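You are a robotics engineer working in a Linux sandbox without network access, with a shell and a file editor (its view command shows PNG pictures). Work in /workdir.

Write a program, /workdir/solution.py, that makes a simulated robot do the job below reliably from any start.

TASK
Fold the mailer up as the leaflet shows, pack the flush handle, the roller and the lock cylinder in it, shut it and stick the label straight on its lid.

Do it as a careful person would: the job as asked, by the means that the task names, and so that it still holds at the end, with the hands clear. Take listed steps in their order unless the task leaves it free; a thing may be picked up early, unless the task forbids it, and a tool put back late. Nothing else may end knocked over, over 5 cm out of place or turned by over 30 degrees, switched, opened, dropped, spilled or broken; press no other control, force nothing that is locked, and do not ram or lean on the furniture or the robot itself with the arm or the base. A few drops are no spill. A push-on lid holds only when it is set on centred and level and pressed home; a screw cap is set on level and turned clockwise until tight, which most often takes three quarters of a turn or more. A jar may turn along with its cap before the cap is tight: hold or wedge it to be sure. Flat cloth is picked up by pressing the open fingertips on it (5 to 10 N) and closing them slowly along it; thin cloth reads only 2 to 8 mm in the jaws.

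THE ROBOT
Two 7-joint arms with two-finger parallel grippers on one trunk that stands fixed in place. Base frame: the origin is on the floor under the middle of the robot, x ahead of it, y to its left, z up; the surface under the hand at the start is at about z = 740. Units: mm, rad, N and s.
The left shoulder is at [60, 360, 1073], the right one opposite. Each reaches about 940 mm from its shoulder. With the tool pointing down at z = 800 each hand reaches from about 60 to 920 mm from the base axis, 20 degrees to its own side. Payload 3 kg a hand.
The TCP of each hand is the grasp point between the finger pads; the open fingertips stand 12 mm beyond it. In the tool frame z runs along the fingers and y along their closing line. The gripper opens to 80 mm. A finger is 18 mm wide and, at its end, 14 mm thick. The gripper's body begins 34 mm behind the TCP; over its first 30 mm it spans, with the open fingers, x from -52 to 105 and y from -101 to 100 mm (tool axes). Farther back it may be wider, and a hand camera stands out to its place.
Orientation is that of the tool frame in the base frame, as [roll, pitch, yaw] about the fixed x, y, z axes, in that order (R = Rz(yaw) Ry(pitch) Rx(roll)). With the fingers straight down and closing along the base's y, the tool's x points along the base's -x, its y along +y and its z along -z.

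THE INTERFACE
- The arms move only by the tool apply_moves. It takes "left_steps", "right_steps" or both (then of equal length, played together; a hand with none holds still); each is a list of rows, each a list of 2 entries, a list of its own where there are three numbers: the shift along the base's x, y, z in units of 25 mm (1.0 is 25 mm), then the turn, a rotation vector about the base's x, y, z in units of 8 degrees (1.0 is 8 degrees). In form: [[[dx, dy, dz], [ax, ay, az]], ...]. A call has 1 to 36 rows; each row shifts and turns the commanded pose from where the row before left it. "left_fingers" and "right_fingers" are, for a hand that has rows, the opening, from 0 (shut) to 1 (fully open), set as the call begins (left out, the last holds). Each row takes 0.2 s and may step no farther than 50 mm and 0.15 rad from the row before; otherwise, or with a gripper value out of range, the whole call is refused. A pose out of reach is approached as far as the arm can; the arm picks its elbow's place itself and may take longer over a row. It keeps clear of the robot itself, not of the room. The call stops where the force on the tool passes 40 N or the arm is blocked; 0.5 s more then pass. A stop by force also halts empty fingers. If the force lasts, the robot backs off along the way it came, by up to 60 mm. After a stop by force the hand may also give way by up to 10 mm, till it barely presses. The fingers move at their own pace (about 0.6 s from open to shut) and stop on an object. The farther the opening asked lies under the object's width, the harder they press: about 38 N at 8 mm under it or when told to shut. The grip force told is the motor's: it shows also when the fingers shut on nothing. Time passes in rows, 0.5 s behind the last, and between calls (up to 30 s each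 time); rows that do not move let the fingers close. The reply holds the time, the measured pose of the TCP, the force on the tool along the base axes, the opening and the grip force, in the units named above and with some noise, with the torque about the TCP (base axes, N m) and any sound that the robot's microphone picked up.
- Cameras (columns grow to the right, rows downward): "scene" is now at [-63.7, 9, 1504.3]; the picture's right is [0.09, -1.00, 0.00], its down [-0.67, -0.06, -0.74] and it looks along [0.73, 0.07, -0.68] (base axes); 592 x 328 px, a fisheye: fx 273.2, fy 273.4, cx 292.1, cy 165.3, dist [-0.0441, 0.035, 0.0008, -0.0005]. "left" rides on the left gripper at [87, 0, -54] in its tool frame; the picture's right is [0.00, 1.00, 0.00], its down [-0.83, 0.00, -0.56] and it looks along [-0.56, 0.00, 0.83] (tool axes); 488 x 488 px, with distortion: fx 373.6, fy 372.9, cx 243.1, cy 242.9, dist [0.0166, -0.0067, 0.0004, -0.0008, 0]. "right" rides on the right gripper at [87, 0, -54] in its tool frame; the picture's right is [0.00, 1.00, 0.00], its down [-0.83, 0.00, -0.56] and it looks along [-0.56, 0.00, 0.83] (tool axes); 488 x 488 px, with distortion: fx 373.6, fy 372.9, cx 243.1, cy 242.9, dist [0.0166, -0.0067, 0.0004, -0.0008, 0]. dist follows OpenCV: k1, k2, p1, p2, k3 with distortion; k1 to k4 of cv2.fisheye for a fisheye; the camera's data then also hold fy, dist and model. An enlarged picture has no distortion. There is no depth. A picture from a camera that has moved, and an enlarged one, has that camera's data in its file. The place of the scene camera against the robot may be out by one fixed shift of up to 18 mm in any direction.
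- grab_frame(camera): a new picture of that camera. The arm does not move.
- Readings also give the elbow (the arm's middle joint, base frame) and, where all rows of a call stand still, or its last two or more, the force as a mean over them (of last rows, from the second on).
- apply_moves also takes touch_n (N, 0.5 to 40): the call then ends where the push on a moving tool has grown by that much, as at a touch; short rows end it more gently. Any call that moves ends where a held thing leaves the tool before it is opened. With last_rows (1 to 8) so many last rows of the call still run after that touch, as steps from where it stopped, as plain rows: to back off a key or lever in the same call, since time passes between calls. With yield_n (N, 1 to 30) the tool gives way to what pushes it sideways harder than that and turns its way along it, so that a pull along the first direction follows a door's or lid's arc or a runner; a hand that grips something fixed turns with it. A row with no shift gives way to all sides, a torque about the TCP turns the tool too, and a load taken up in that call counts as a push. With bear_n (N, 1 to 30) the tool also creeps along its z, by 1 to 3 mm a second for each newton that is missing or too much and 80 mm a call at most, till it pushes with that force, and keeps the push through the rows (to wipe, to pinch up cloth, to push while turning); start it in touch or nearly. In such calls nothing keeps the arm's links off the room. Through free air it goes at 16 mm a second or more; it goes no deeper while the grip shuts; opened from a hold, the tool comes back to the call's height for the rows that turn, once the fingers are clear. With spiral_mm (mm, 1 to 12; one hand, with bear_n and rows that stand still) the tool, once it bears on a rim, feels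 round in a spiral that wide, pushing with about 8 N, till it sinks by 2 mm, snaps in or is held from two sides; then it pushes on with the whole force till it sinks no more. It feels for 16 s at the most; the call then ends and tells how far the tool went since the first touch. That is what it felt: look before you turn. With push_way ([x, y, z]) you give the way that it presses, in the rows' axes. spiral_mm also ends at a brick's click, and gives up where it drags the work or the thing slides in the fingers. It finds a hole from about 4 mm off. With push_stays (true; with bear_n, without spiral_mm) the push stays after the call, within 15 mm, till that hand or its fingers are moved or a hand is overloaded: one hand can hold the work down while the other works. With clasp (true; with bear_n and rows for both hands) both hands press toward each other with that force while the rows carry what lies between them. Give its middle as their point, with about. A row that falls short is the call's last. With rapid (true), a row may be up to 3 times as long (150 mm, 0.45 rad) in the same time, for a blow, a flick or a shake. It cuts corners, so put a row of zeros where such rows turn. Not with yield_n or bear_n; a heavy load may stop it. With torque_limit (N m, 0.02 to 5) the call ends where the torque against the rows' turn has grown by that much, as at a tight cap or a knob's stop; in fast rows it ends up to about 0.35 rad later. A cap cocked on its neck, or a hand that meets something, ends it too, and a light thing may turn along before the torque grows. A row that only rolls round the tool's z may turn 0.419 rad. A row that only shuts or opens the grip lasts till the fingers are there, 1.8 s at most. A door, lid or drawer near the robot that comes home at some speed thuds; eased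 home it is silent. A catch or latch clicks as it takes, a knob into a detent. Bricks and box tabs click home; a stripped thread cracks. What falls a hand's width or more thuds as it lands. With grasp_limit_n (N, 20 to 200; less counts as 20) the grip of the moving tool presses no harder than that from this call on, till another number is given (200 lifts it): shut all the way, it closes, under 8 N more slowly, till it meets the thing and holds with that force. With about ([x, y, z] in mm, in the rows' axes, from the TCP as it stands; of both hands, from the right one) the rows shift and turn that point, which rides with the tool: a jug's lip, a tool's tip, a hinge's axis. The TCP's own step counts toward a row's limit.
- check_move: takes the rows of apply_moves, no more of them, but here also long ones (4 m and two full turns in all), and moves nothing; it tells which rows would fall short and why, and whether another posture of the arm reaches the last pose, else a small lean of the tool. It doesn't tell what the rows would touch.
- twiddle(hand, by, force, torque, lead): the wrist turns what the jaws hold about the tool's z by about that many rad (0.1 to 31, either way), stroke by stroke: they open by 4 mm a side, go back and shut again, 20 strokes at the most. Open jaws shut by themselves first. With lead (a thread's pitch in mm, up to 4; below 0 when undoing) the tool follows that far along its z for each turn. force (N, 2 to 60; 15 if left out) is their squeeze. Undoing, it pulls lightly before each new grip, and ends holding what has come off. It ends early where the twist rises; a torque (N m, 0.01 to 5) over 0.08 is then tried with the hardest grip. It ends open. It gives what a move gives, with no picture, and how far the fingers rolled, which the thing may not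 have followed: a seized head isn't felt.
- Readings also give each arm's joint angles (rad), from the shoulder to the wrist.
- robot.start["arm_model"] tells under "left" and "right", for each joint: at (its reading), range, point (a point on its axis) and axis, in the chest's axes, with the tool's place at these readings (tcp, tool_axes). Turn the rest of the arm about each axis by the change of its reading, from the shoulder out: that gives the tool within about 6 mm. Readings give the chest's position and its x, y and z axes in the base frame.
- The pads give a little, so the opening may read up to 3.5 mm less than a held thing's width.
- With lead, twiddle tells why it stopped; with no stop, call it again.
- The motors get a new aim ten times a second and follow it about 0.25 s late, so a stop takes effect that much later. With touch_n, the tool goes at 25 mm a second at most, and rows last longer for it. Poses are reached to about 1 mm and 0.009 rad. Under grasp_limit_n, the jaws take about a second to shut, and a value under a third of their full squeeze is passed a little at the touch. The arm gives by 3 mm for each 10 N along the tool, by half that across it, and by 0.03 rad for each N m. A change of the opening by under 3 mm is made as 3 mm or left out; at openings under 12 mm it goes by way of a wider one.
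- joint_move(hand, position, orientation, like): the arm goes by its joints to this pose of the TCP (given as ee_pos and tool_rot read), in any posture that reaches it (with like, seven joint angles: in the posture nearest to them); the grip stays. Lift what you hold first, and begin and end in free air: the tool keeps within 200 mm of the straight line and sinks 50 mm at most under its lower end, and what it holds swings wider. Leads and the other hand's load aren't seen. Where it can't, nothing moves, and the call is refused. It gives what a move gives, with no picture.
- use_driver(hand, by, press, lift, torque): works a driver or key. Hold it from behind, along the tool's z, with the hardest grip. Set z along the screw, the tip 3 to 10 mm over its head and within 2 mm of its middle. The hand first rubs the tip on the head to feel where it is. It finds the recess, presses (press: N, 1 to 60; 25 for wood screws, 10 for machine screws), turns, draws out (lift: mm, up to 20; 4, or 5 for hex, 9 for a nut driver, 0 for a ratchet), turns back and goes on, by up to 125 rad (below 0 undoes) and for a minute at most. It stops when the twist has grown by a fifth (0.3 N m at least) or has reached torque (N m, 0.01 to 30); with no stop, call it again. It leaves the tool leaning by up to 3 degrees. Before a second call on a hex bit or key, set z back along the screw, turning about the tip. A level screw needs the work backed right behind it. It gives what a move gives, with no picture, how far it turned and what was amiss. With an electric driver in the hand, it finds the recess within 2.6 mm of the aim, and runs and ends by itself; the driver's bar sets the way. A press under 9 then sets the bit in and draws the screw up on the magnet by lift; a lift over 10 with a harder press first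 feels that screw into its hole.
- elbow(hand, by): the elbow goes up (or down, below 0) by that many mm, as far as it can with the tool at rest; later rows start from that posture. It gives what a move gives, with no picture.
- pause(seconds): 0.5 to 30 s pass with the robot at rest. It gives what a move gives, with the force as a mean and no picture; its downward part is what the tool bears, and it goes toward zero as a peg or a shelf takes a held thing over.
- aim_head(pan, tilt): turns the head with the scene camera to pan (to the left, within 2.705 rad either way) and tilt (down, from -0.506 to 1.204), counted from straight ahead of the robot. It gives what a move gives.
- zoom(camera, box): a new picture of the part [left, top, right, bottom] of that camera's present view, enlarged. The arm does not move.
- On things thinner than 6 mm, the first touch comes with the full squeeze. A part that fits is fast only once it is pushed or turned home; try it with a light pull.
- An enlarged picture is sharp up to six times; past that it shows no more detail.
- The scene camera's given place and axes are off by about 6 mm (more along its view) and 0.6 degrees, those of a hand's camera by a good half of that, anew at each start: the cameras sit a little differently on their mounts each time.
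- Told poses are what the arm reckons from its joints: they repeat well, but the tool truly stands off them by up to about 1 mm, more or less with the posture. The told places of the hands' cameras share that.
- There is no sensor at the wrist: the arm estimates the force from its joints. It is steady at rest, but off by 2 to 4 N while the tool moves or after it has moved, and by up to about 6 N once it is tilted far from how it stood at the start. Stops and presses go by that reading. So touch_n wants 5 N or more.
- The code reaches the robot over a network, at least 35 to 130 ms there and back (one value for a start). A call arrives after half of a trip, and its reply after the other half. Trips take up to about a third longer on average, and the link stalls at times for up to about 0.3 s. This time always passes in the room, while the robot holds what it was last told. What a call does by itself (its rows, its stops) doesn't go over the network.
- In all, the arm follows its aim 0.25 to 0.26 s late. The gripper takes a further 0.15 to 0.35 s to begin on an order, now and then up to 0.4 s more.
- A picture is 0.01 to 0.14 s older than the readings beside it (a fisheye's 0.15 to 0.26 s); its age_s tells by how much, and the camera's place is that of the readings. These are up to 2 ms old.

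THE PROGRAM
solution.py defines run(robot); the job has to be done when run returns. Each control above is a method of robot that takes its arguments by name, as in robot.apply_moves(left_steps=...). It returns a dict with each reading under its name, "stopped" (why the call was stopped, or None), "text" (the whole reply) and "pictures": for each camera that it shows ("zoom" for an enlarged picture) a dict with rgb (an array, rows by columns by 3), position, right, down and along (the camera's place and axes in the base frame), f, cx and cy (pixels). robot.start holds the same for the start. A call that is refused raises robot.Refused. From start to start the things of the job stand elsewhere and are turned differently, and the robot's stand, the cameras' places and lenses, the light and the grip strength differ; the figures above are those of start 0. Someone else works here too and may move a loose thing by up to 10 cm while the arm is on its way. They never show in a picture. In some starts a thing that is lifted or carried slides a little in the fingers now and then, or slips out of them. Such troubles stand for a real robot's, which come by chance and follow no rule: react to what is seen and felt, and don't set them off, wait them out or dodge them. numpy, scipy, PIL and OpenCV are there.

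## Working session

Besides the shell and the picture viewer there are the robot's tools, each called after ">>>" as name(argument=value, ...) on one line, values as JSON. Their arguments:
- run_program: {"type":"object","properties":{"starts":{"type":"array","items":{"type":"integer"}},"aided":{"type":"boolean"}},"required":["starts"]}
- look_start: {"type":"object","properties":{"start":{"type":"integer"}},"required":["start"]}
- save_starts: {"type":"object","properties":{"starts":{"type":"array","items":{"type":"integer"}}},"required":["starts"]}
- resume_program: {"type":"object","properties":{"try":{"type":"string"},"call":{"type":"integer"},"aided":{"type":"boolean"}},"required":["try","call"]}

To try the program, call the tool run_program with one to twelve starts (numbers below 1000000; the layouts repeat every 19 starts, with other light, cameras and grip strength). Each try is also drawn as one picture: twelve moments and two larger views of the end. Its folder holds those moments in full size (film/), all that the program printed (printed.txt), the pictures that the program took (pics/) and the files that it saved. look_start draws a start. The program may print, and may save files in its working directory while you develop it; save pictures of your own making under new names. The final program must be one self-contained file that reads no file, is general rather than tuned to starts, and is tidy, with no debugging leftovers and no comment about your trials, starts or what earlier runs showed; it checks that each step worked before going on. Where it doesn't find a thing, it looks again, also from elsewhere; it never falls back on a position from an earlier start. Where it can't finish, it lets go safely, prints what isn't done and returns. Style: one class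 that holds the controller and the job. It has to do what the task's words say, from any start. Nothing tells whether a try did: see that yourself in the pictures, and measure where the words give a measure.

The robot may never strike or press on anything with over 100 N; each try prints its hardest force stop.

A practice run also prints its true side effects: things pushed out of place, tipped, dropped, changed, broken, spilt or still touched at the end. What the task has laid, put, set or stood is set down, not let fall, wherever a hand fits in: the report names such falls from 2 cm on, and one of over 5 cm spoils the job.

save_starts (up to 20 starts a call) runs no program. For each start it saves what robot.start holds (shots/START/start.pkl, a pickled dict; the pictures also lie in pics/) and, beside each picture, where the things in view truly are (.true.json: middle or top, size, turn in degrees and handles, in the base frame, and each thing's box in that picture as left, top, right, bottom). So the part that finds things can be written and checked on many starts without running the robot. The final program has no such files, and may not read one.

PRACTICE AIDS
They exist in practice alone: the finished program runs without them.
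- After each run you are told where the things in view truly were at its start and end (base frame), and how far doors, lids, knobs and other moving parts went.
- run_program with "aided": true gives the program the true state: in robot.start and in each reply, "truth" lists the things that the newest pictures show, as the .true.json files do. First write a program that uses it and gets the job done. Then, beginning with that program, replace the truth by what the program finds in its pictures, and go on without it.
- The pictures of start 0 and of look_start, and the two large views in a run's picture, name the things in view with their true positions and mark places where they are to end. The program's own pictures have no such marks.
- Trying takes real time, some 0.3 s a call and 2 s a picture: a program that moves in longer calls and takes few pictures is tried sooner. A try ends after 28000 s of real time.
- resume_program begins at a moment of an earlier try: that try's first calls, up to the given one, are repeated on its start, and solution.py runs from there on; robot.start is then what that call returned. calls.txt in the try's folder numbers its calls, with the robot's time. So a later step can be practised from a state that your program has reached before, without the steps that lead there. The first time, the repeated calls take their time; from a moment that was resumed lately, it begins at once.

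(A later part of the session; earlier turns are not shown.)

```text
truly, at the start (base frame, mm): mailer middle [476.0, -72.0, 741.0], turned 133.0 degrees; flush handle middle [442.0, 304.0, 748.0], turned -145.0 degrees; mailer inside top [473.0, -75.0, 743.0], turned 133.0 degrees; roller middle [336.0, 264.0, 748.0], turned 96.0 degrees; lock cylinder middle [551.0, 307.0, 747.0], turned -66.0 degrees; label middle [354.0, -407.0, 815.0], turned -86.0 degrees; mailer left outer wall middle [570.0, -174.0, 741.0], turned to -0.0 degrees (shut 90.0, open 0.0); mailer left wall top middle [592.0, -198.0, 741.0], turned to 0.0 degrees (shut 90.0, open 0.0); mailer left back ear middle [502.0, -225.0, 741.0], turned to 0.0 degrees (shut 90.0, open 0.0); mailer left front ear middle [626.0, -110.0, 741.0], turned to -0.0 degrees (shut 90.0, open 0.0); mailer left inner wall middle [614.0, -221.0, 741.0], turned to 0.0 degrees (shut 90.0, open 0.0); mailer back wall middle [413.0, -131.0, 741.0], turned to -0.0 degrees (shut 90.0, open 0.0); mailer front wall middle [539.0, -14.0, 741.0], turned to 0.0 degrees (shut 90.0, open 0.0); mailer left lid wing middle [431.0, -276.0, 741.0], turned to 0.0 degrees (shut 90.0, open 0.0); mailer lid middle [351.0, -188.0, 741.0], turned to -0.0 degrees (shut 90.0, open 0.0); mailer right outer wall middle [382.0, 29.0, 741.0], turned to -0.0 degrees (shut 90.0, open 0.0)
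truly, at the end (base frame, mm): mailer middle [463.0, -14.0, 741.0], turned -97.0 degrees; label middle [462.0, -34.0, 800.0], turned -97.0 degrees; label feeder middle [392.0, -405.0, 777.0], turned -86.0 degrees; folded blue work t-shirt middle [508.0, 580.0, 769.0], turned -89.0 degrees; folded blue work t-shirt middle [503.0, 582.0, 749.0], turned -91.0 degrees; louvre slat middle [481.0, -645.0, 764.0], turned -90.0 degrees; louvre slat middle [451.0, -645.0, 764.0], turned -90.0 degrees; louvre slat middle [511.0, -645.0, 764.0], turned -90.0 degrees; louvre slat middle [421.0, -645.0, 764.0], turned -90.0 degrees; louvre slat middle [391.0, -645.0, 764.0], turned -90.0 degrees; white keeper strip middle [571.0, -640.0, 746.0], turned -1.0 degrees; louvre slat middle [361.0, -645.0, 764.0], turned -90.0 degrees; mailer right wall top middle [450.0, -118.0, 801.0], turned to 86.6 degrees (shut 90.0, open 0.0); louvre slat middle [331.0, -645.0, 764.0], turned -90.0 degrees; white keeper strip middle [623.0, -640.0, 746.0], turned 1.0 degrees; mailer left wall top middle [476.0, 91.0, 801.0], turned to 88.6 degrees (shut 90.0, open 0.0)
truly, parts that move: mailer left outer wall turns from 90 (shut) to 0 (open) degrees: -0 at the start, -0.9 to 90.5 on the way, 89.5 at the end; mailer left wall top turns from 90 (shut) to 0 (open) degrees: 0 at the start, 0 to 90.7 on the way, 88.6 at the end; mailer left back ear turns from 90 (shut) to 0 (open) degrees: 0 at the start, 0 to 144.3 on the way, 89.5 at the end; mailer left front ear turns from 90 (shut) to 0 (open) degrees: -0 at the start, -96.9 to 137.6 on the way, 89.5 at the end; mailer left inner wall turns from 90 (shut) to 0 (open) degrees: 0 at the start, 0 to 154.2 on the way, 90.6 at the end; mailer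 back wall turns from 90 (shut) to 0 (open) degrees: -0 at the start, -0 to 91.3 on the way, 90.9 at the end; mailer front wall turns from 90 (shut) to 0 (open) degrees: 0 at the start, 0 to 142.4 on the way, 89.5 at the end; mailer left lid wing turns from 90 (shut) to 0 (open) degrees: 0 at the start, -7 to 149.4 on the way, 89 at the end

start 5705: the program ran to its end; ended at 1155 s after 572 calls; force stops 0; side effects: none; picture: runs/115_start5705/film.png
truly, at the start (base frame, mm): mailer middle [345.0, -52.0, 741.0], turned -109.0 degrees; flush handle middle [593.0, 179.0, 748.0], turned -5.0 degrees; mailer inside top [349.0, -54.0, 743.0], turned -109.0 degrees; roller middle [427.0, 229.0, 748.0], turned -27.0 degrees; lock cylinder middle [317.0, 222.0, 747.0], turned -117.0 degrees; label middle [473.0, -422.0, 815.0], turned -61.0 degrees; mailer tuck flap middle [583.0, -135.0, 741.0], turned to -0.0 degrees (shut 90.0, open 0.0); label feeder middle [506.0, -404.0, 777.0], turned -61.0 degrees; mailer right lid wing middle [468.0, -221.0, 741.0], turned to 0.0 degrees (shut 90.0, open 0.0); mailer left inner wall middle [412.0, 139.0, 741.0], turned to 0.0 degrees (shut 90.0, open 0.0); mailer lid middle [506.0, -108.0, 741.0], turned to -0.0 degrees (shut 90.0, open 0.0); mailer left wall top middle [401.0, 109.0, 741.0], turned to 0.0 degrees (shut 90.0, open 0.0); leaflet middle [832.0, 63.0, 873.0], turned -87.0 degrees; mailer left back ear middle [468.0, 42.0, 741.0], turned to 0.0 degrees (shut 90.0, open 0.0); mailer left lid wing middle [546.0, 3.0, 741.0], turned to 0.0 degrees (shut 90.0, open 0.0); mailer left outer wall middle [390.0, 78.0, 741.0], turned to 0.0 degrees (shut 90.0, open 0.0)
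truly, at the end (base frame, mm): mailer middle [453.0, -4.0, 741.0], turned -94.0 degrees; label middle [451.0, -20.0, 800.0], turned -94.0 degrees; label feeder middle [506.0, -404.0, 777.0], turned -61.0 degrees; folded blue work t-shirt middle [458.0, 580.0, 769.0], turned -89.0 degrees; folded blue work t-shirt middle [453.0, 582.0, 749.0], turned -91.0 degrees; louvre slat middle [461.0, -645.0, 764.0], turned -90.0 degrees; louvre slat middle [431.0, -645.0, 764.0], turned -90.0 degrees; louvre slat middle [401.0, -645.0, 764.0], turned -90.0 degrees; white keeper strip middle [521.0, -640.0, 746.0], turned -1.0 degrees; louvre slat middle [371.0, -645.0, 764.0], turned -90.0 degrees; white keeper strip middle [573.0, -640.0, 746.0], turned 1.0 degrees; mailer right wall top middle [445.0, -108.0, 801.0], turned to 84.9 degrees (shut 90.0, open 0.0); mailer left wall top middle [460.0, 101.0, 801.0], turned to 86.9 degrees (shut 90.0, open 0.0); louvre slat middle [341.0, -645.0, 764.0], turned -90.0 degrees; mailer right outer wall middle [445.0, -112.0, 771.0], turned to 89.5 degrees (shut 90.0, open 0.0); mailer left outer wall middle [460.0, 105.0, 771.0], turned to 89.5 degrees (shut 90.0, open 0.0)
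truly, parts that move: mailer tuck flap turns from 90 (shut) to 0 (open) degrees: -0 at the start, -0.5 to 115.9 on the way, 88.1 at the end; mailer right lid wing turns from 90 (shut) to 0 (open) degrees: 0 at the start, 0 to 151 on the way, 89 at the end; mailer left inner wall turns from 90 (shut) to 0 (open) degrees: 0 at the start, 0 to 154.3 on the way, 92.3 at the end; mailer lid turns from 90 (shut) to 0 (open) degrees: -0 at the start, -89.8 to 91.5 on the way, 91.5 at the end; mailer left wall top turns from 90 (shut) to 0 (open) degrees: 0 at the start, 0 to 89 on the way, 86.9 at the end; mailer left back ear turns from 90 (shut) to 0 (open) degrees: 0 at the start, 0 to 145.6 on the way, 89.5 at the end; mailer left lid wing turns from 90 (shut) to 0 (open) degrees: 0 at the start, -6.7 to 150.2 on the way, 89.2 at the end; mailer left outer wall turns from 90 (shut) to 0 (open) degrees: 0 at the start, -0.5 to 90.5 on the way, 89.5 at the end

start 5707: the program ran to its end; ended at 1149 s after 571 calls; force stops 0; side effects: none; picture: runs/115_start5707/film.png
truly, at the start (base frame, mm): mailer middle [569.0, 110.0, 741.0], turned 162.0 degrees; flush handle middle [752.0, 292.0, 748.0], turned -169.0 degrees; mailer inside top [568.0, 106.0, 743.0], turned 162.0 degrees; roller middle [483.0, 333.0, 748.0], turned -113.0 degrees; lock cylinder middle [568.0, 284.0, 747.0], turned -60.0 degrees; label middle [602.0, -318.0, 815.0], turned -97.0 degrees; mailer right front ear middle [472.0, 231.0, 741.0], turned to -0.0 degrees (shut 90.0, open 0.0); mailer right inner wall middle [376.0, 173.0, 741.0], turned to -0.0 degrees (shut 90.0, open 0.0); mailer right wall top middle [407.0, 163.0, 741.0], turned to -0.0 degrees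 (shut 90.0, open 0.0); mailer right outer wall middle [438.0, 153.0, 741.0], turned to -0.0 degrees (shut 90.0, open 0.0); mailer right lid wing middle [403.0, -16.0, 741.0], turned to 0.0 degrees (shut 90.0, open 0.0); mailer front wall middle [596.0, 191.0, 741.0], turned to 0.0 degrees (shut 90.0, open 0.0); mailer lid middle [516.0, -52.0, 741.0], turned to -0.0 degrees (shut 90.0, open 0.0); mailer right back ear middle [419.0, 70.0, 741.0], turned to 0.0 degrees (shut 90.0, open 0.0); mailer tuck flap middle [490.0, -129.0, 741.0], turned to -0.0 degrees (shut 90.0, open 0.0); mailer back wall middle [542.0, 28.0, 741.0], turned to -0.0 degrees (shut 90.0, open 0.0)
truly, at the end (base frame, mm): mailer middle [458.0, 72.0, 741.0], turned -94.0 degrees; label middle [460.0, 52.0, 800.0], turned -94.0 degrees; label feeder middle [640.0, -322.0, 777.0], turned -97.0 degrees; folded blue work t-shirt middle [608.0, 630.0, 769.0], turned -89.0 degrees; louvre slat middle [491.0, -595.0, 764.0], turned -90.0 degrees; louvre slat middle [461.0, -595.0, 764.0], turned -90.0 degrees; louvre slat middle [521.0, -595.0, 764.0], turned -90.0 degrees; louvre slat middle [431.0, -595.0, 764.0], turned -90.0 degrees; louvre slat middle [551.0, -595.0, 764.0], turned -90.0 degrees; folded blue work t-shirt middle [603.0, 632.0, 749.0], turned -91.0 degrees; louvre slat middle [581.0, -595.0, 764.0], turned -90.0 degrees; louvre slat middle [611.0, -595.0, 764.0], turned -90.0 degrees; mailer left wall top middle [466.0, 177.0, 801.0], turned to 87.2 degrees (shut 90.0, open 0.0); white keeper strip middle [671.0, -590.0, 746.0], turned -1.0 degrees; mailer left outer wall middle [466.0, 180.0, 771.0], turned to 89.5 degrees (shut 90.0, open 0.0); mailer left front ear middle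 [434.0, 179.0, 770.0], turned to 89.5 degrees (shut 90.0, open 0.0)
truly, parts that move: mailer right front ear turns from 90 (shut) to 0 (open) degrees: -0 at the start, -97 to 137.7 on the way, 89.5 at the end; mailer right inner wall turns from 90 (shut) to 0 (open) degrees: -0 at the start, -0 to 154.4 on the way, 94.3 at the end; mailer right wall top turns from 90 (shut) to 0 (open) degrees: -0 at the start, -0 to 87.3 on the way, 85 at the end; mailer right outer wall turns from 90 (shut) to 0 (open) degrees: -0 at the start, -0.7 to 90.5 on the way, 89.5 at the end; mailer right lid wing turns from 90 (shut) to 0 (open) degrees: 0 at the start, 0 to 149.9 on the way, 89 at the end; mailer front wall turns from 90 (shut) to 0 (open) degrees: 0 at the start, 0 to 140.4 on the way, 89.5 at the end; mailer lid turns from 90 (shut) to 0 (open) degrees: -0 at the start, -89.6 to 91.5 on the way, 91.5 at the end; mailer right back ear turns from 90 (shut) to 0 (open) degrees: 0 at the start, 0 to 146.8 on the way, 89.5 at the end

start 5709: the program ran to its end; ended at 1191 s after 577 calls; force stops 2, the hardest at 40 N; side effects: none; picture: runs/115_start5709/film.png
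truly, at the start (base frame, mm): mailer middle [395.0, -151.0, 741.0], turned -77.0 degrees; flush handle middle [588.0, 89.0, 748.0], turned 38.0 degrees; mailer inside top [399.0, -150.0, 743.0], turned -77.0 degrees; roller middle [361.0, 120.0, 748.0], turned 20.0 degrees; lock cylinder middle [462.0, 160.0, 747.0], turned -110.0 degrees; label middle [399.0, -534.0, 815.0], turned -117.0 degrees; mailer right lid wing middle [588.0, -228.0, 741.0], turned to 0.0 degrees (shut 90.0, open 0.0); mailer right back ear middle [506.0, -258.0, 741.0], turned to 0.0 degrees (shut 90.0, open 0.0); leaflet middle [806.0, -213.0, 873.0], turned -87.0 degrees; mailer left lid wing middle [535.0, 3.0, 741.0], turned to 0.0 degrees (shut 90.0, open 0.0); mailer right inner wall middle [440.0, -349.0, 741.0], turned to 0.0 degrees (shut 90.0, open 0.0); mailer right wall top middle [433.0, -317.0, 741.0], turned to 0.0 degrees (shut 90.0, open 0.0); mailer right outer wall middle [426.0, -285.0, 741.0], turned to -0.0 degrees (shut 90.0, open 0.0); mailer left back ear middle [448.0, -5.0, 741.0], turned to 0.0 degrees (shut 90.0, open 0.0); mailer tuck flap middle [640.0, -94.0, 741.0], turned to -0.0 degrees (shut 90.0, open 0.0); mailer lid middle [561.0, -113.0, 741.0], turned to -0.0 degrees (shut 90.0, open 0.0)
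truly, at the end (base frame, mm): mailer middle [410.0, -49.0, 741.0], turned -93.0 degrees; label middle [409.0, -68.0, 800.0], turned -93.0 degrees; folded blue work t-shirt middle [458.0, 430.0, 769.0], turned -89.0 degrees; label feeder middle [433.0, -551.0, 777.0], turned -117.0 degrees; folded blue work t-shirt middle [453.0, 432.0, 749.0], turned -91.0 degrees; mailer right wall top middle [404.0, -154.0, 801.0], turned to 86.8 degrees (shut 90.0, open 0.0); mailer right outer wall middle [404.0, -157.0, 771.0], turned to 89.5 degrees (shut 90.0, open 0.0); mailer right inner wall middle [405.0, -150.0, 772.0], turned to 92.5 degrees (shut 90.0, open 0.0); mailer right lid wing middle [406.0, -146.0, 776.0], turned to 89.0 degrees (shut 90.0, open 0.0); mailer right front ear middle [373.0, -152.0, 770.0], turned to 89.5 degrees (shut 90.0, open 0.0); mailer left wall top middle [415.0, 56.0, 801.0], turned to 87.6 degrees (shut 90.0, open 0.0); mailer left outer wall middle [415.0, 60.0, 771.0], turned to 89.5 degrees (shut 90.0, open 0.0); louvre slat middle [461.0, -795.0, 764.0], turned -90.0 degrees; louvre slat middle [431.0, -795.0, 764.0], turned -90.0 degrees; mailer left inner wall middle [415.0, 52.0, 772.0], turned to 91.7 degrees (shut 90.0, open 0.0); mailer left lid wing middle [415.0, 48.0, 777.0], turned to 91.2 degrees (shut 90.0, open 0.0)
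truly, parts that move: mailer right lid wing turns from 90 (shut) to 0 (open) degrees: 0 at the start, 0 to 150.1 on the way, 89 at the end; mailer right back ear turns from 90 (shut) to 0 (open) degrees: 0 at the start, 0 to 147 on the way, 89.5 at the end; mailer left lid wing turns from 90 (shut) to 0 (open) degrees: 0 at the start, -7.6 to 153.3 on the way, 91.2 at the end; mailer right inner wall turns from 90 (shut) to 0 (open) degrees: 0 at the start, 0 to 154.3 on the way, 92.5 at the end; mailer right wall top turns from 90 (shut) to 0 (open) degrees: 0 at the start, 0 to 89 on the way, 86.8 at the end; mailer right outer wall turns from 90 (shut) to 0 (open) degrees: -0 at the start, -9.1 to 90.5 on the way, 89.5 at the end; mailer left back ear turns from 90 (shut) to 0 (open) degrees: 0 at the start, 0 to 145.8 on the way, 89.5 at the end; mailer tuck flap turns from 90 (shut) to 0 (open) degrees: -0 at the start, -1.8 to 114.2 on the way, 88.1 at the end

start 5712: the program ran to its end; ended at 1185 s after 560 calls; force stops 0; side effects: none; picture: runs/115_start5712/film.png
truly, at the start (base frame, mm): mailer middle [455.0, 38.0, 741.0], turned 170.0 degrees; flush handle middle [520.0, 229.0, 748.0], turned 95.0 degrees; mailer inside top [454.0, 34.0, 743.0], turned 170.0 degrees; roller middle [632.0, 227.0, 748.0], turned -18.0 degrees; lock cylinder middle [430.0, 285.0, 747.0], turned -82.0 degrees; label middle [429.0, -385.0, 815.0], turned -90.0 degrees; mailer left lid wing middle [542.0, -151.0, 741.0], turned to 0.0 degrees (shut 90.0, open 0.0); mailer lid middle [426.0, -130.0, 741.0], turned to -0.0 degrees (shut 90.0, open 0.0); mailer left back ear middle [568.0, -68.0, 741.0], turned to 0.0 degrees (shut 90.0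, open 0.0); mailer back wall middle [440.0, -47.0, 741.0], turned to -0.0 degrees (shut 90.0, open 0.0); mailer tuck flap middle [412.0, -210.0, 741.0], turned to -0.0 degrees (shut 90.0, open 0.0); mailer left outer wall middle [591.0, 14.0, 741.0], turned to -0.0 degrees (shut 90.0, open 0.0); mailer left wall top middle [623.0, 8.0, 741.0], turned to 0.0 degrees (shut 90.0, open 0.0); mailer right lid wing middle [309.0, -110.0, 741.0], turned to 0.0 degrees (shut 90.0, open 0.0); mailer left inner wall middle [655.0, 3.0, 741.0], turned to 0.0 degrees (shut 90.0, open 0.0); mailer front wall middle [470.0, 122.0, 741.0], turned to 0.0 degrees (shut 90.0, open 0.0)
truly, at the end (base frame, mm): mailer middle [407.0, 12.0, 741.0], turned -94.0 degrees; label middle [405.0, -7.0, 800.0], turned -95.0 degrees; label feeder middle [467.0, -385.0, 777.0], turned -90.0 degrees; folded blue work t-shirt middle [458.0, 580.0, 769.0], turned -89.0 degrees; folded blue work t-shirt middle [453.0, 582.0, 749.0], turned -91.0 degrees; louvre slat middle [461.0, -645.0, 764.0], turned -90.0 degrees; louvre slat middle [431.0, -645.0, 764.0], turned -90.0 degrees; louvre slat middle [401.0, -645.0, 764.0], turned -90.0 degrees; white keeper strip middle [521.0, -640.0, 746.0], turned -1.0 degrees; louvre slat middle [371.0, -645.0, 764.0], turned -90.0 degrees; white keeper strip middle [573.0, -640.0, 746.0], turned 1.0 degrees; mailer left wall top middle [414.0, 117.0, 801.0], turned to 87.3 degrees (shut 90.0, open 0.0); louvre slat middle [341.0, -645.0, 764.0], turned -90.0 degrees; mailer left outer wall middle [415.0, 121.0, 771.0], turned to 89.5 degrees (shut 90.0, open 0.0); mailer right wall top middle [399.0, -93.0, 801.0], turned to 86.0 degrees (shut 90.0, open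 0.0); louvre slat middle [311.0, -645.0, 764.0], turned -90.0 degrees
truly, parts that move: mailer left lid wing turns from 90 (shut) to 0 (open) degrees: 0 at the start, -7.3 to 153 on the way, 91.1 at the end; mailer lid turns from 90 (shut) to 0 (open) degrees: -0 at the start, -89 to 91.5 on the way, 91.5 at the end; mailer left back ear turns from 90 (shut) to 0 (open) degrees: 0 at the start, 0 to 145.5 on the way, 89.5 at the end; mailer back wall turns from 90 (shut) to 0 (open) degrees: -0 at the start, -0 to 91.3 on the way, 90.9 at the end; mailer tuck flap turns from 90 (shut) to 0 (open) degrees: -0 at the start, -0 to 113.8 on the way, 88.1 at the end; mailer left outer wall turns from 90 (shut) to 0 (open) degrees: -0 at the start, -6.5 to 90.5 on the way, 89.5 at the end; mailer left wall top turns from 90 (shut) to 0 (open) degrees: 0 at the start, 0 to 89.4 on the way, 87.3 at the end; mailer right lid wing turns from 90 (shut) to 0 (open) degrees: 0 at the start, 0 to 153.1 on the way, 90.9 at the end

start 5714: the program ran to its end; ended at 1182 s after 568 calls; force stops 0; side effects: none; picture: runs/115_start5714/film.png
truly, at the start (base frame, mm): mailer middle [374.0, -122.0, 741.0], turned -94.0 degrees; flush handle middle [553.0, 147.0, 748.0], turned -97.0 degrees; mailer inside top [378.0, -122.0, 743.0], turned -94.0 degrees; roller middle [328.0, 180.0, 748.0], turned 45.0 degrees; lock cylinder middle [436.0, 212.0, 747.0], turned -56.0 degrees; label middle [406.0, -482.0, 815.0], turned -69.0 degrees; mailer right back ear middle [449.0, -258.0, 741.0], turned to 0.0 degrees (shut 90.0, open 0.0); mailer left lid wing middle [554.0, -17.0, 741.0], turned to 0.0 degrees (shut 90.0, open 0.0); mailer right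 lid wing middle [536.0, -253.0, 741.0], turned to 0.0 degrees (shut 90.0, open 0.0); mailer right outer wall middle [364.0, -259.0, 741.0], turned to 0.0 degrees (shut 90.0, open 0.0); mailer left back ear middle [469.0, 1.0, 741.0], turned to 0.0 degrees (shut 90.0, open 0.0); mailer back wall middle [460.0, -129.0, 741.0], turned to -0.0 degrees (shut 90.0, open 0.0); mailer right wall top middle [361.0, -292.0, 741.0], turned to 0.0 degrees (shut 90.0, open 0.0); mailer left inner wall middle [390.0, 81.0, 741.0], turned to 0.0 degrees (shut 90.0, open 0.0); mailer lid middle [544.0, -135.0, 741.0], turned to -0.0 degrees (shut 90.0, open 0.0); mailer right inner wall middle [358.0, -324.0, 741.0], turned to 0.0 degrees (shut 90.0, open 0.0)
truly, at the end (base frame, mm): mailer middle [412.0, -20.0, 741.0], turned -94.0 degrees; label middle [411.0, -40.0, 800.0], turned -94.0 degrees; label feeder middle [441.0, -468.0, 777.0], turned -69.0 degrees; folded blue work t-shirt middle [458.0, 480.0, 769.0], turned -89.0 degrees; folded blue work t-shirt middle [453.0, 482.0, 749.0], turned -91.0 degrees; mailer right wall top middle [404.0, -125.0, 801.0], turned to 84.7 degrees (shut 90.0, open 0.0); mailer left wall top middle [420.0, 85.0, 801.0], turned to 87.6 degrees (shut 90.0, open 0.0); mailer right outer wall middle [404.0, -129.0, 771.0], turned to 89.5 degrees (shut 90.0, open 0.0); mailer right inner wall middle [405.0, -122.0, 772.0], turned to 94.6 degrees (shut 90.0, open 0.0); mailer right lid wing middle [406.0, -118.0, 776.0], turned to 89.0 degrees (shut 90.0, open 0.0); mailer left outer wall middle [420.0, 88.0, 771.0], turned to 89.5 degrees (shut 90.0, open 0.0); mailer right front ear middle [373.0, -123.0, 770.0], turned to 89.5 degrees (shut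 90.0, open 0.0); mailer left inner wall middle [419.0, 81.0, 772.0], turned to 91.7 degrees (shut 90.0, open 0.0); mailer left lid wing middle [420.0, 76.0, 777.0], turned to 89.5 degrees (shut 90.0, open 0.0); louvre slat middle [461.0, -745.0, 764.0], turned -90.0 degrees; mailer left front ear middle [388.0, 87.0, 770.0], turned to 89.5 degrees (shut 90.0, open 0.0)
truly, parts that move: mailer right back ear turns from 90 (shut) to 0 (open) degrees: 0 at the start, 0 to 147.4 on the way, 89.5 at the end; mailer left lid wing turns from 90 (shut) to 0 (open) degrees: 0 at the start, -7 to 151 on the way, 89.5 at the end; mailer right lid wing turns from 90 (shut) to 0 (open) degrees: 0 at the start, 0 to 149.5 on the way, 89 at the end; mailer right outer wall turns from 90 (shut) to 0 (open) degrees: 0 at the start, -6.3 to 90.4 on the way, 89.5 at the end; mailer left back ear turns from 90 (shut) to 0 (open) degrees: 0 at the start, 0 to 146.2 on the way, 89.5 at the end; mailer back wall turns from 90 (shut) to 0 (open) degrees: -0 at the start, -0.1 to 91.3 on the way, 90.9 at the end; mailer right wall top turns from 90 (shut) to 0 (open) degrees: 0 at the start, 0 to 87 on the way, 84.7 at the end; mailer left inner wall turns from 90 (shut) to 0 (open) degrees: 0 at the start, 0 to 154.2 on the way, 91.7 at the end

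start 5716: the program ran to its end; ended at 1229 s after 606 calls; force stops 3, the hardest at 40 N; side effects: none; picture: runs/115_start5716/film.png
truly, at the start (base frame, mm): mailer middle [335.0, -154.0, 741.0], turned -103.0 degrees; flush handle middle [488.0, 114.0, 748.0], turned -75.0 degrees; mailer inside top [338.0, -155.0, 743.0], turned -103.0 degrees; roller middle [294.0, 173.0, 748.0], turned -49.0 degrees; lock cylinder middle [455.0, 220.0, 747.0], turned -44.0 degrees; label middle [405.0, -501.0, 815.0], turned -73.0 degrees; mailer right lid wing middle [474.0, -310.0, 741.0], turned to 0.0 degrees (shut 90.0, open 0.0); mailer right back ear middle [387.0, -300.0, 741.0], turned to 0.0 degrees (shut 90.0, open 0.0); label feeder middle [441.0, -490.0, 777.0], turned -73.0 degrees; mailer lid middle [500.0, -194.0, 741.0], turned to -0.0 degrees (shut 90.0, open 0.0); mailer tuck flap middle [579.0, -213.0, 741.0], turned to -0.0 degrees (shut 90.0, open 0.0); mailer back wall middle [418.0, -174.0, 741.0], turned to -0.0 degrees (shut 90.0, open 0.0); mailer right outer wall middle [302.0, -289.0, 741.0], turned to 0.0 degrees (shut 90.0, open 0.0); mailer right wall top middle [295.0, -321.0, 741.0], turned to 0.0 degrees (shut 90.0, open 0.0); mailer right inner wall middle [287.0, -352.0, 741.0], turned to 0.0 degrees (shut 90.0, open 0.0); mailer left inner wall middle [382.0, 43.0, 741.0], turned to 0.0 degrees (shut 90.0, open 0.0)
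truly, at the end (base frame, mm): mailer middle [376.0, -34.0, 741.0], turned -96.0 degrees; label middle [375.0, -49.0, 800.0], turned -96.0 degrees; label feeder middle [441.0, -490.0, 777.0], turned -73.0 degrees; folded blue work t-shirt middle [458.0, 480.0, 769.0], turned -89.0 degrees; folded blue work t-shirt middle [453.0, 482.0, 749.0], turned -91.0 degrees; mailer right wall top middle [366.0, -139.0, 801.0], turned to 85.5 degrees (shut 90.0, open 0.0); mailer right outer wall middle [366.0, -142.0, 771.0], turned to 89.5 degrees (shut 90.0, open 0.0); louvre slat middle [461.0, -745.0, 764.0], turned -90.0 degrees; louvre slat middle [431.0, -745.0, 764.0], turned -90.0 degrees; mailer right inner wall middle [367.0, -135.0, 772.0], turned to 93.8 degrees (shut 90.0, open 0.0); mailer right lid wing middle [368.0, -131.0, 776.0], turned to 89.0 degrees (shut 90.0, open 0.0); white keeper strip middle [521.0, -740.0, 746.0], turned -1.0 degrees; louvre slat middle [401.0, -745.0, 764.0], turned -90.0 degrees; mailer left wall top middle [387.0, 71.0, 801.0], turned to 87.2 degrees (shut 90.0, open 0.0); mailer right front ear middle [335.0, -136.0, 770.0], turned to 89.5 degrees (shut 90.0, open 0.0); louvre slat middle [371.0, -745.0, 764.0], turned -90.0 degrees
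truly, parts that move: mailer right lid wing turns from 90 (shut) to 0 (open) degrees: 0 at the start, 0 to 149.5 on the way, 89 at the end; mailer right back ear turns from 90 (shut) to 0 (open) degrees: 0 at the start, 0 to 147.4 on the way, 89.5 at the end; mailer lid turns from 90 (shut) to 0 (open) degrees: -0 at the start, -89.4 to 91.5 on the way, 91.5 at the end; mailer tuck flap turns from 90 (shut) to 0 (open) degrees: -0 at the start, -0.3 to 114.5 on the way, 88.1 at the end; mailer back wall turns from 90 (shut) to 0 (open) degrees: -0 at the start, -0 to 91.3 on the way, 90.9 at the end; mailer right outer wall turns from 90 (shut) to 0 (open) degrees: 0 at the start, -7.1 to 90.5 on the way, 89.5 at the end; mailer right wall top turns from 90 (shut) to 0 (open) degrees: 0 at the start, 0 to 87.7 on the way, 85.5 at the end; mailer right inner wall turns from 90 (shut) to 0 (open) degrees: 0 at the start, 0 to 154.2 on the way, 93.8 at the end
Trouble in creasing the right inner wall: stopped in row 4 (left hand): the force on the tool passed its limit
Trouble in creasing the left inner wall: not folded far enough: left inner
Trouble in folding the right back ear: stopped in row 5 (left hand): the force on the tool passed its limit at

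start 5717: the program ran to its end; ended at 1189 s after 579 calls; force stops 0; side effects: none; picture: runs/115_start5717/film.png
truly, at the start (base frame, mm): mailer middle [392.0, -113.0, 741.0], turned -82.0 degrees; flush handle middle [463.0, 198.0, 748.0], turned 80.0 degrees; mailer inside top [396.0, -113.0, 743.0], turned -82.0 degrees; roller middle [356.0, 238.0, 748.0], turned 171.0 degrees; lock cylinder middle [331.0, 166.0, 747.0], turned -86.0 degrees; label middle [480.0, -429.0, 815.0], turned -72.0 degrees; mailer right lid wing middle [578.0, -207.0, 741.0], turned to 0.0 degrees (shut 90.0, open 0.0); mailer right back ear middle [494.0, -230.0, 741.0], turned to 0.0 degrees (shut 90.0, open 0.0); label feeder middle [517.0, -417.0, 777.0], turned -72.0 degrees; mailer right wall top middle [416.0, -283.0, 741.0], turned to 0.0 degrees (shut 90.0, open 0.0); mailer right inner wall middle [420.0, -314.0, 741.0], turned to 0.0 degrees (shut 90.0, open 0.0); mailer right outer wall middle [411.0, -250.0, 741.0], turned to 0.0 degrees (shut 90.0, open 0.0); mailer lid middle [560.0, -89.0, 741.0], turned to -0.0 degrees (shut 90.0, open 0.0); mailer back wall middle [477.0, -101.0, 741.0], turned to -0.0 degrees (shut 90.0, open 0.0); mailer left lid wing middle [544.0, 28.0, 741.0], turned to 0.0 degrees (shut 90.0, open 0.0); mailer tuck flap middle [640.0, -78.0, 741.0], turned to -0.0 degrees (shut 90.0, open 0.0)
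truly, at the end (base frame, mm): mailer middle [410.0, -8.0, 741.0], turned -93.0 degrees; label middle [410.0, -25.0, 800.0], turned -94.0 degrees; label feeder middle [517.0, -417.0, 777.0], turned -72.0 degrees; folded blue work t-shirt middle [458.0, 530.0, 769.0], turned -89.0 degrees; folded blue work t-shirt middle [453.0, 532.0, 749.0], turned -91.0 degrees; mailer right wall top middle [404.0, -113.0, 801.0], turned to 86.5 degrees (shut 90.0, open 0.0); mailer left wall top middle [416.0, 97.0, 801.0], turned to 87.0 degrees (shut 90.0, open 0.0); louvre slat middle [461.0, -695.0, 764.0], turned -90.0 degrees; louvre slat middle [431.0, -695.0, 764.0], turned -90.0 degrees; mailer right outer wall middle [403.0, -117.0, 771.0], turned to 89.5 degrees (shut 90.0, open 0.0); louvre slat middle [401.0, -695.0, 764.0], turned -90.0 degrees; white keeper strip middle [521.0, -690.0, 746.0], turned -1.0 degrees; mailer left outer wall middle [416.0, 100.0, 771.0], turned to 89.5 degrees (shut 90.0, open 0.0); mailer right inner wall middle [404.0, -110.0, 772.0], turned to 92.8 degrees (shut 90.0, open 0.0); mailer right lid wing middle [405.0, -106.0, 776.0], turned to 89.0 degrees (shut 90.0, open 0.0); louvre slat middle [371.0, -695.0, 764.0], turned -90.0 degrees
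truly, parts that move: mailer right lid wing turns from 90 (shut) to 0 (open) degrees: 0 at the start, -0.2 to 149.9 on the way, 89 at the end; mailer right back ear turns from 90 (shut) to 0 (open) degrees: 0 at the start, 0 to 146.8 on the way, 89.5 at the end; mailer right wall top turns from 90 (shut) to 0 (open) degrees: 0 at the start, 0 to 88.8 on the way, 86.5 at the end; mailer right inner wall turns from 90 (shut) to 0 (open) degrees: 0 at the start, 0 to 154.3 on the way, 92.8 at the end; mailer right outer wall turns from 90 (shut) to 0 (open) degrees: 0 at the start, -8.2 to 90.5 on the way, 89.5 at the end; mailer lid turns from 90 (shut) to 0 (open) degrees: -0 at the start, -88.4 to 91.5 on the way, 91.5 at the end; mailer back wall turns from 90 (shut) to 0 (open) degrees: -0 at the start, -0.1 to 91.3 on the way, 90.9 at the end; mailer left lid wing turns from 90 (shut) to 0 (open) degrees: 0 at the start, -7.1 to 150.7 on the way, 89.5 at the end

start 5718: the program ran to its end; ended at 1081 s after 551 calls; force stops 1, the hardest at 40 N; side effects: none; picture: runs/115_start5718/film.png
truly, at the start (base frame, mm): mailer middle [516.0, -83.0, 741.0], turned -71.0 degrees; flush handle middle [670.0, 201.0, 748.0], turned 27.0 degrees; mailer inside top [520.0, -82.0, 743.0], turned -71.0 degrees; roller middle [457.0, 225.0, 748.0], turned 106.0 degrees; lock cylinder middle [528.0, 199.0, 747.0], turned -114.0 degrees; label middle [619.0, -436.0, 815.0], turned -55.0 degrees; mailer right wall top middle [571.0, -244.0, 741.0], turned to 0.0 degrees (shut 90.0, open 0.0); mailer right inner wall middle [582.0, -275.0, 741.0], turned to 0.0 degrees (shut 90.0, open 0.0); mailer right outer wall middle [561.0, -213.0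, 741.0], turned to 0.0 degrees (shut 90.0, open 0.0); mailer right front ear middle [478.0, -233.0, 741.0], turned to -0.0 degrees (shut 90.0, open 0.0); label feeder middle [650.0, -414.0, 777.0], turned -55.0 degrees; mailer right back ear middle [638.0, -178.0, 741.0], turned to 0.0 degrees (shut 90.0, open 0.0); mailer left lid wing middle [639.0, 85.0, 741.0], turned to 0.0 degrees (shut 90.0, open 0.0); mailer front wall middle [435.0, -111.0, 741.0], turned to 0.0 degrees (shut 90.0, open 0.0); mailer left back ear middle [554.0, 67.0, 741.0], turned to 0.0 degrees (shut 90.0, open 0.0); mailer right lid wing middle [716.0, -140.0, 741.0], turned to 0.0 degrees (shut 90.0, open 0.0)
truly, at the end (base frame, mm): mailer middle [468.0, -27.0, 741.0], turned -98.0 degrees; label middle [469.0, -50.0, 800.0], turned -98.0 degrees; folded blue work t-shirt middle [558.0, 530.0, 769.0], turned -89.0 degrees; label feeder middle [650.0, -414.0, 777.0], turned -55.0 degrees; folded blue work t-shirt middle [553.0, 532.0, 749.0], turned -91.0 degrees; louvre slat middle [471.0, -695.0, 764.0], turned -90.0 degrees; louvre slat middle [501.0, -695.0, 764.0], turned -90.0 degrees; louvre slat middle [441.0, -695.0, 764.0], turned -90.0 degrees; louvre slat middle [531.0, -695.0, 764.0], turned -90.0 degrees; mailer right wall top middle [453.0, -132.0, 801.0], turned to 84.5 degrees (shut 90.0, open 0.0); louvre slat middle [411.0, -695.0, 764.0], turned -90.0 degrees; louvre slat middle [561.0, -695.0, 764.0], turned -90.0 degrees; louvre slat middle [381.0, -695.0, 764.0], turned -90.0 degrees; mailer right outer wall middle [453.0, -135.0, 771.0], turned to 89.6 degrees (shut 90.0, open 0.0); mailer right inner wall middle [454.0, -128.0, 772.0], turned to 94.8 degrees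 (shut 90.0, open 0.0); mailer right lid wing middle [455.0, -124.0, 776.0], turned to 89.1 degrees (shut 90.0, open 0.0)
truly, parts that move: mailer right wall top turns from 90 (shut) to 0 (open) degrees: 0 at the start, 0 to 86.9 on the way, 84.5 at the end; mailer right inner wall turns from 90 (shut) to 0 (open) degrees: 0 at the start, 0 to 154.3 on the way, 94.8 at the end; mailer right outer wall turns from 90 (shut) to 0 (open) degrees: 0 at the start, -6.4 to 90.5 on the way, 89.6 at the end; mailer right front ear turns from 90 (shut) to 0 (open) degrees: -0 at the start, -9.7 to 137.5 on the way, 89.5 at the end; mailer right back ear turns from 90 (shut) to 0 (open) degrees: 0 at the start, 0 to 146.5 on the way, 89.5 at the end; mailer left lid wing turns from 90 (shut) to 0 (open) degrees: 0 at the start, -8.3 to 148.8 on the way, 89 at the end; mailer front wall turns from 90 (shut) to 0 (open) degrees: 0 at the start, 0 to 140.9 on the way, 89.5 at the end; mailer left back ear turns from 90 (shut) to 0 (open) degrees: 0 at the start, 0 to 144.9 on the way, 89.5 at the end
```

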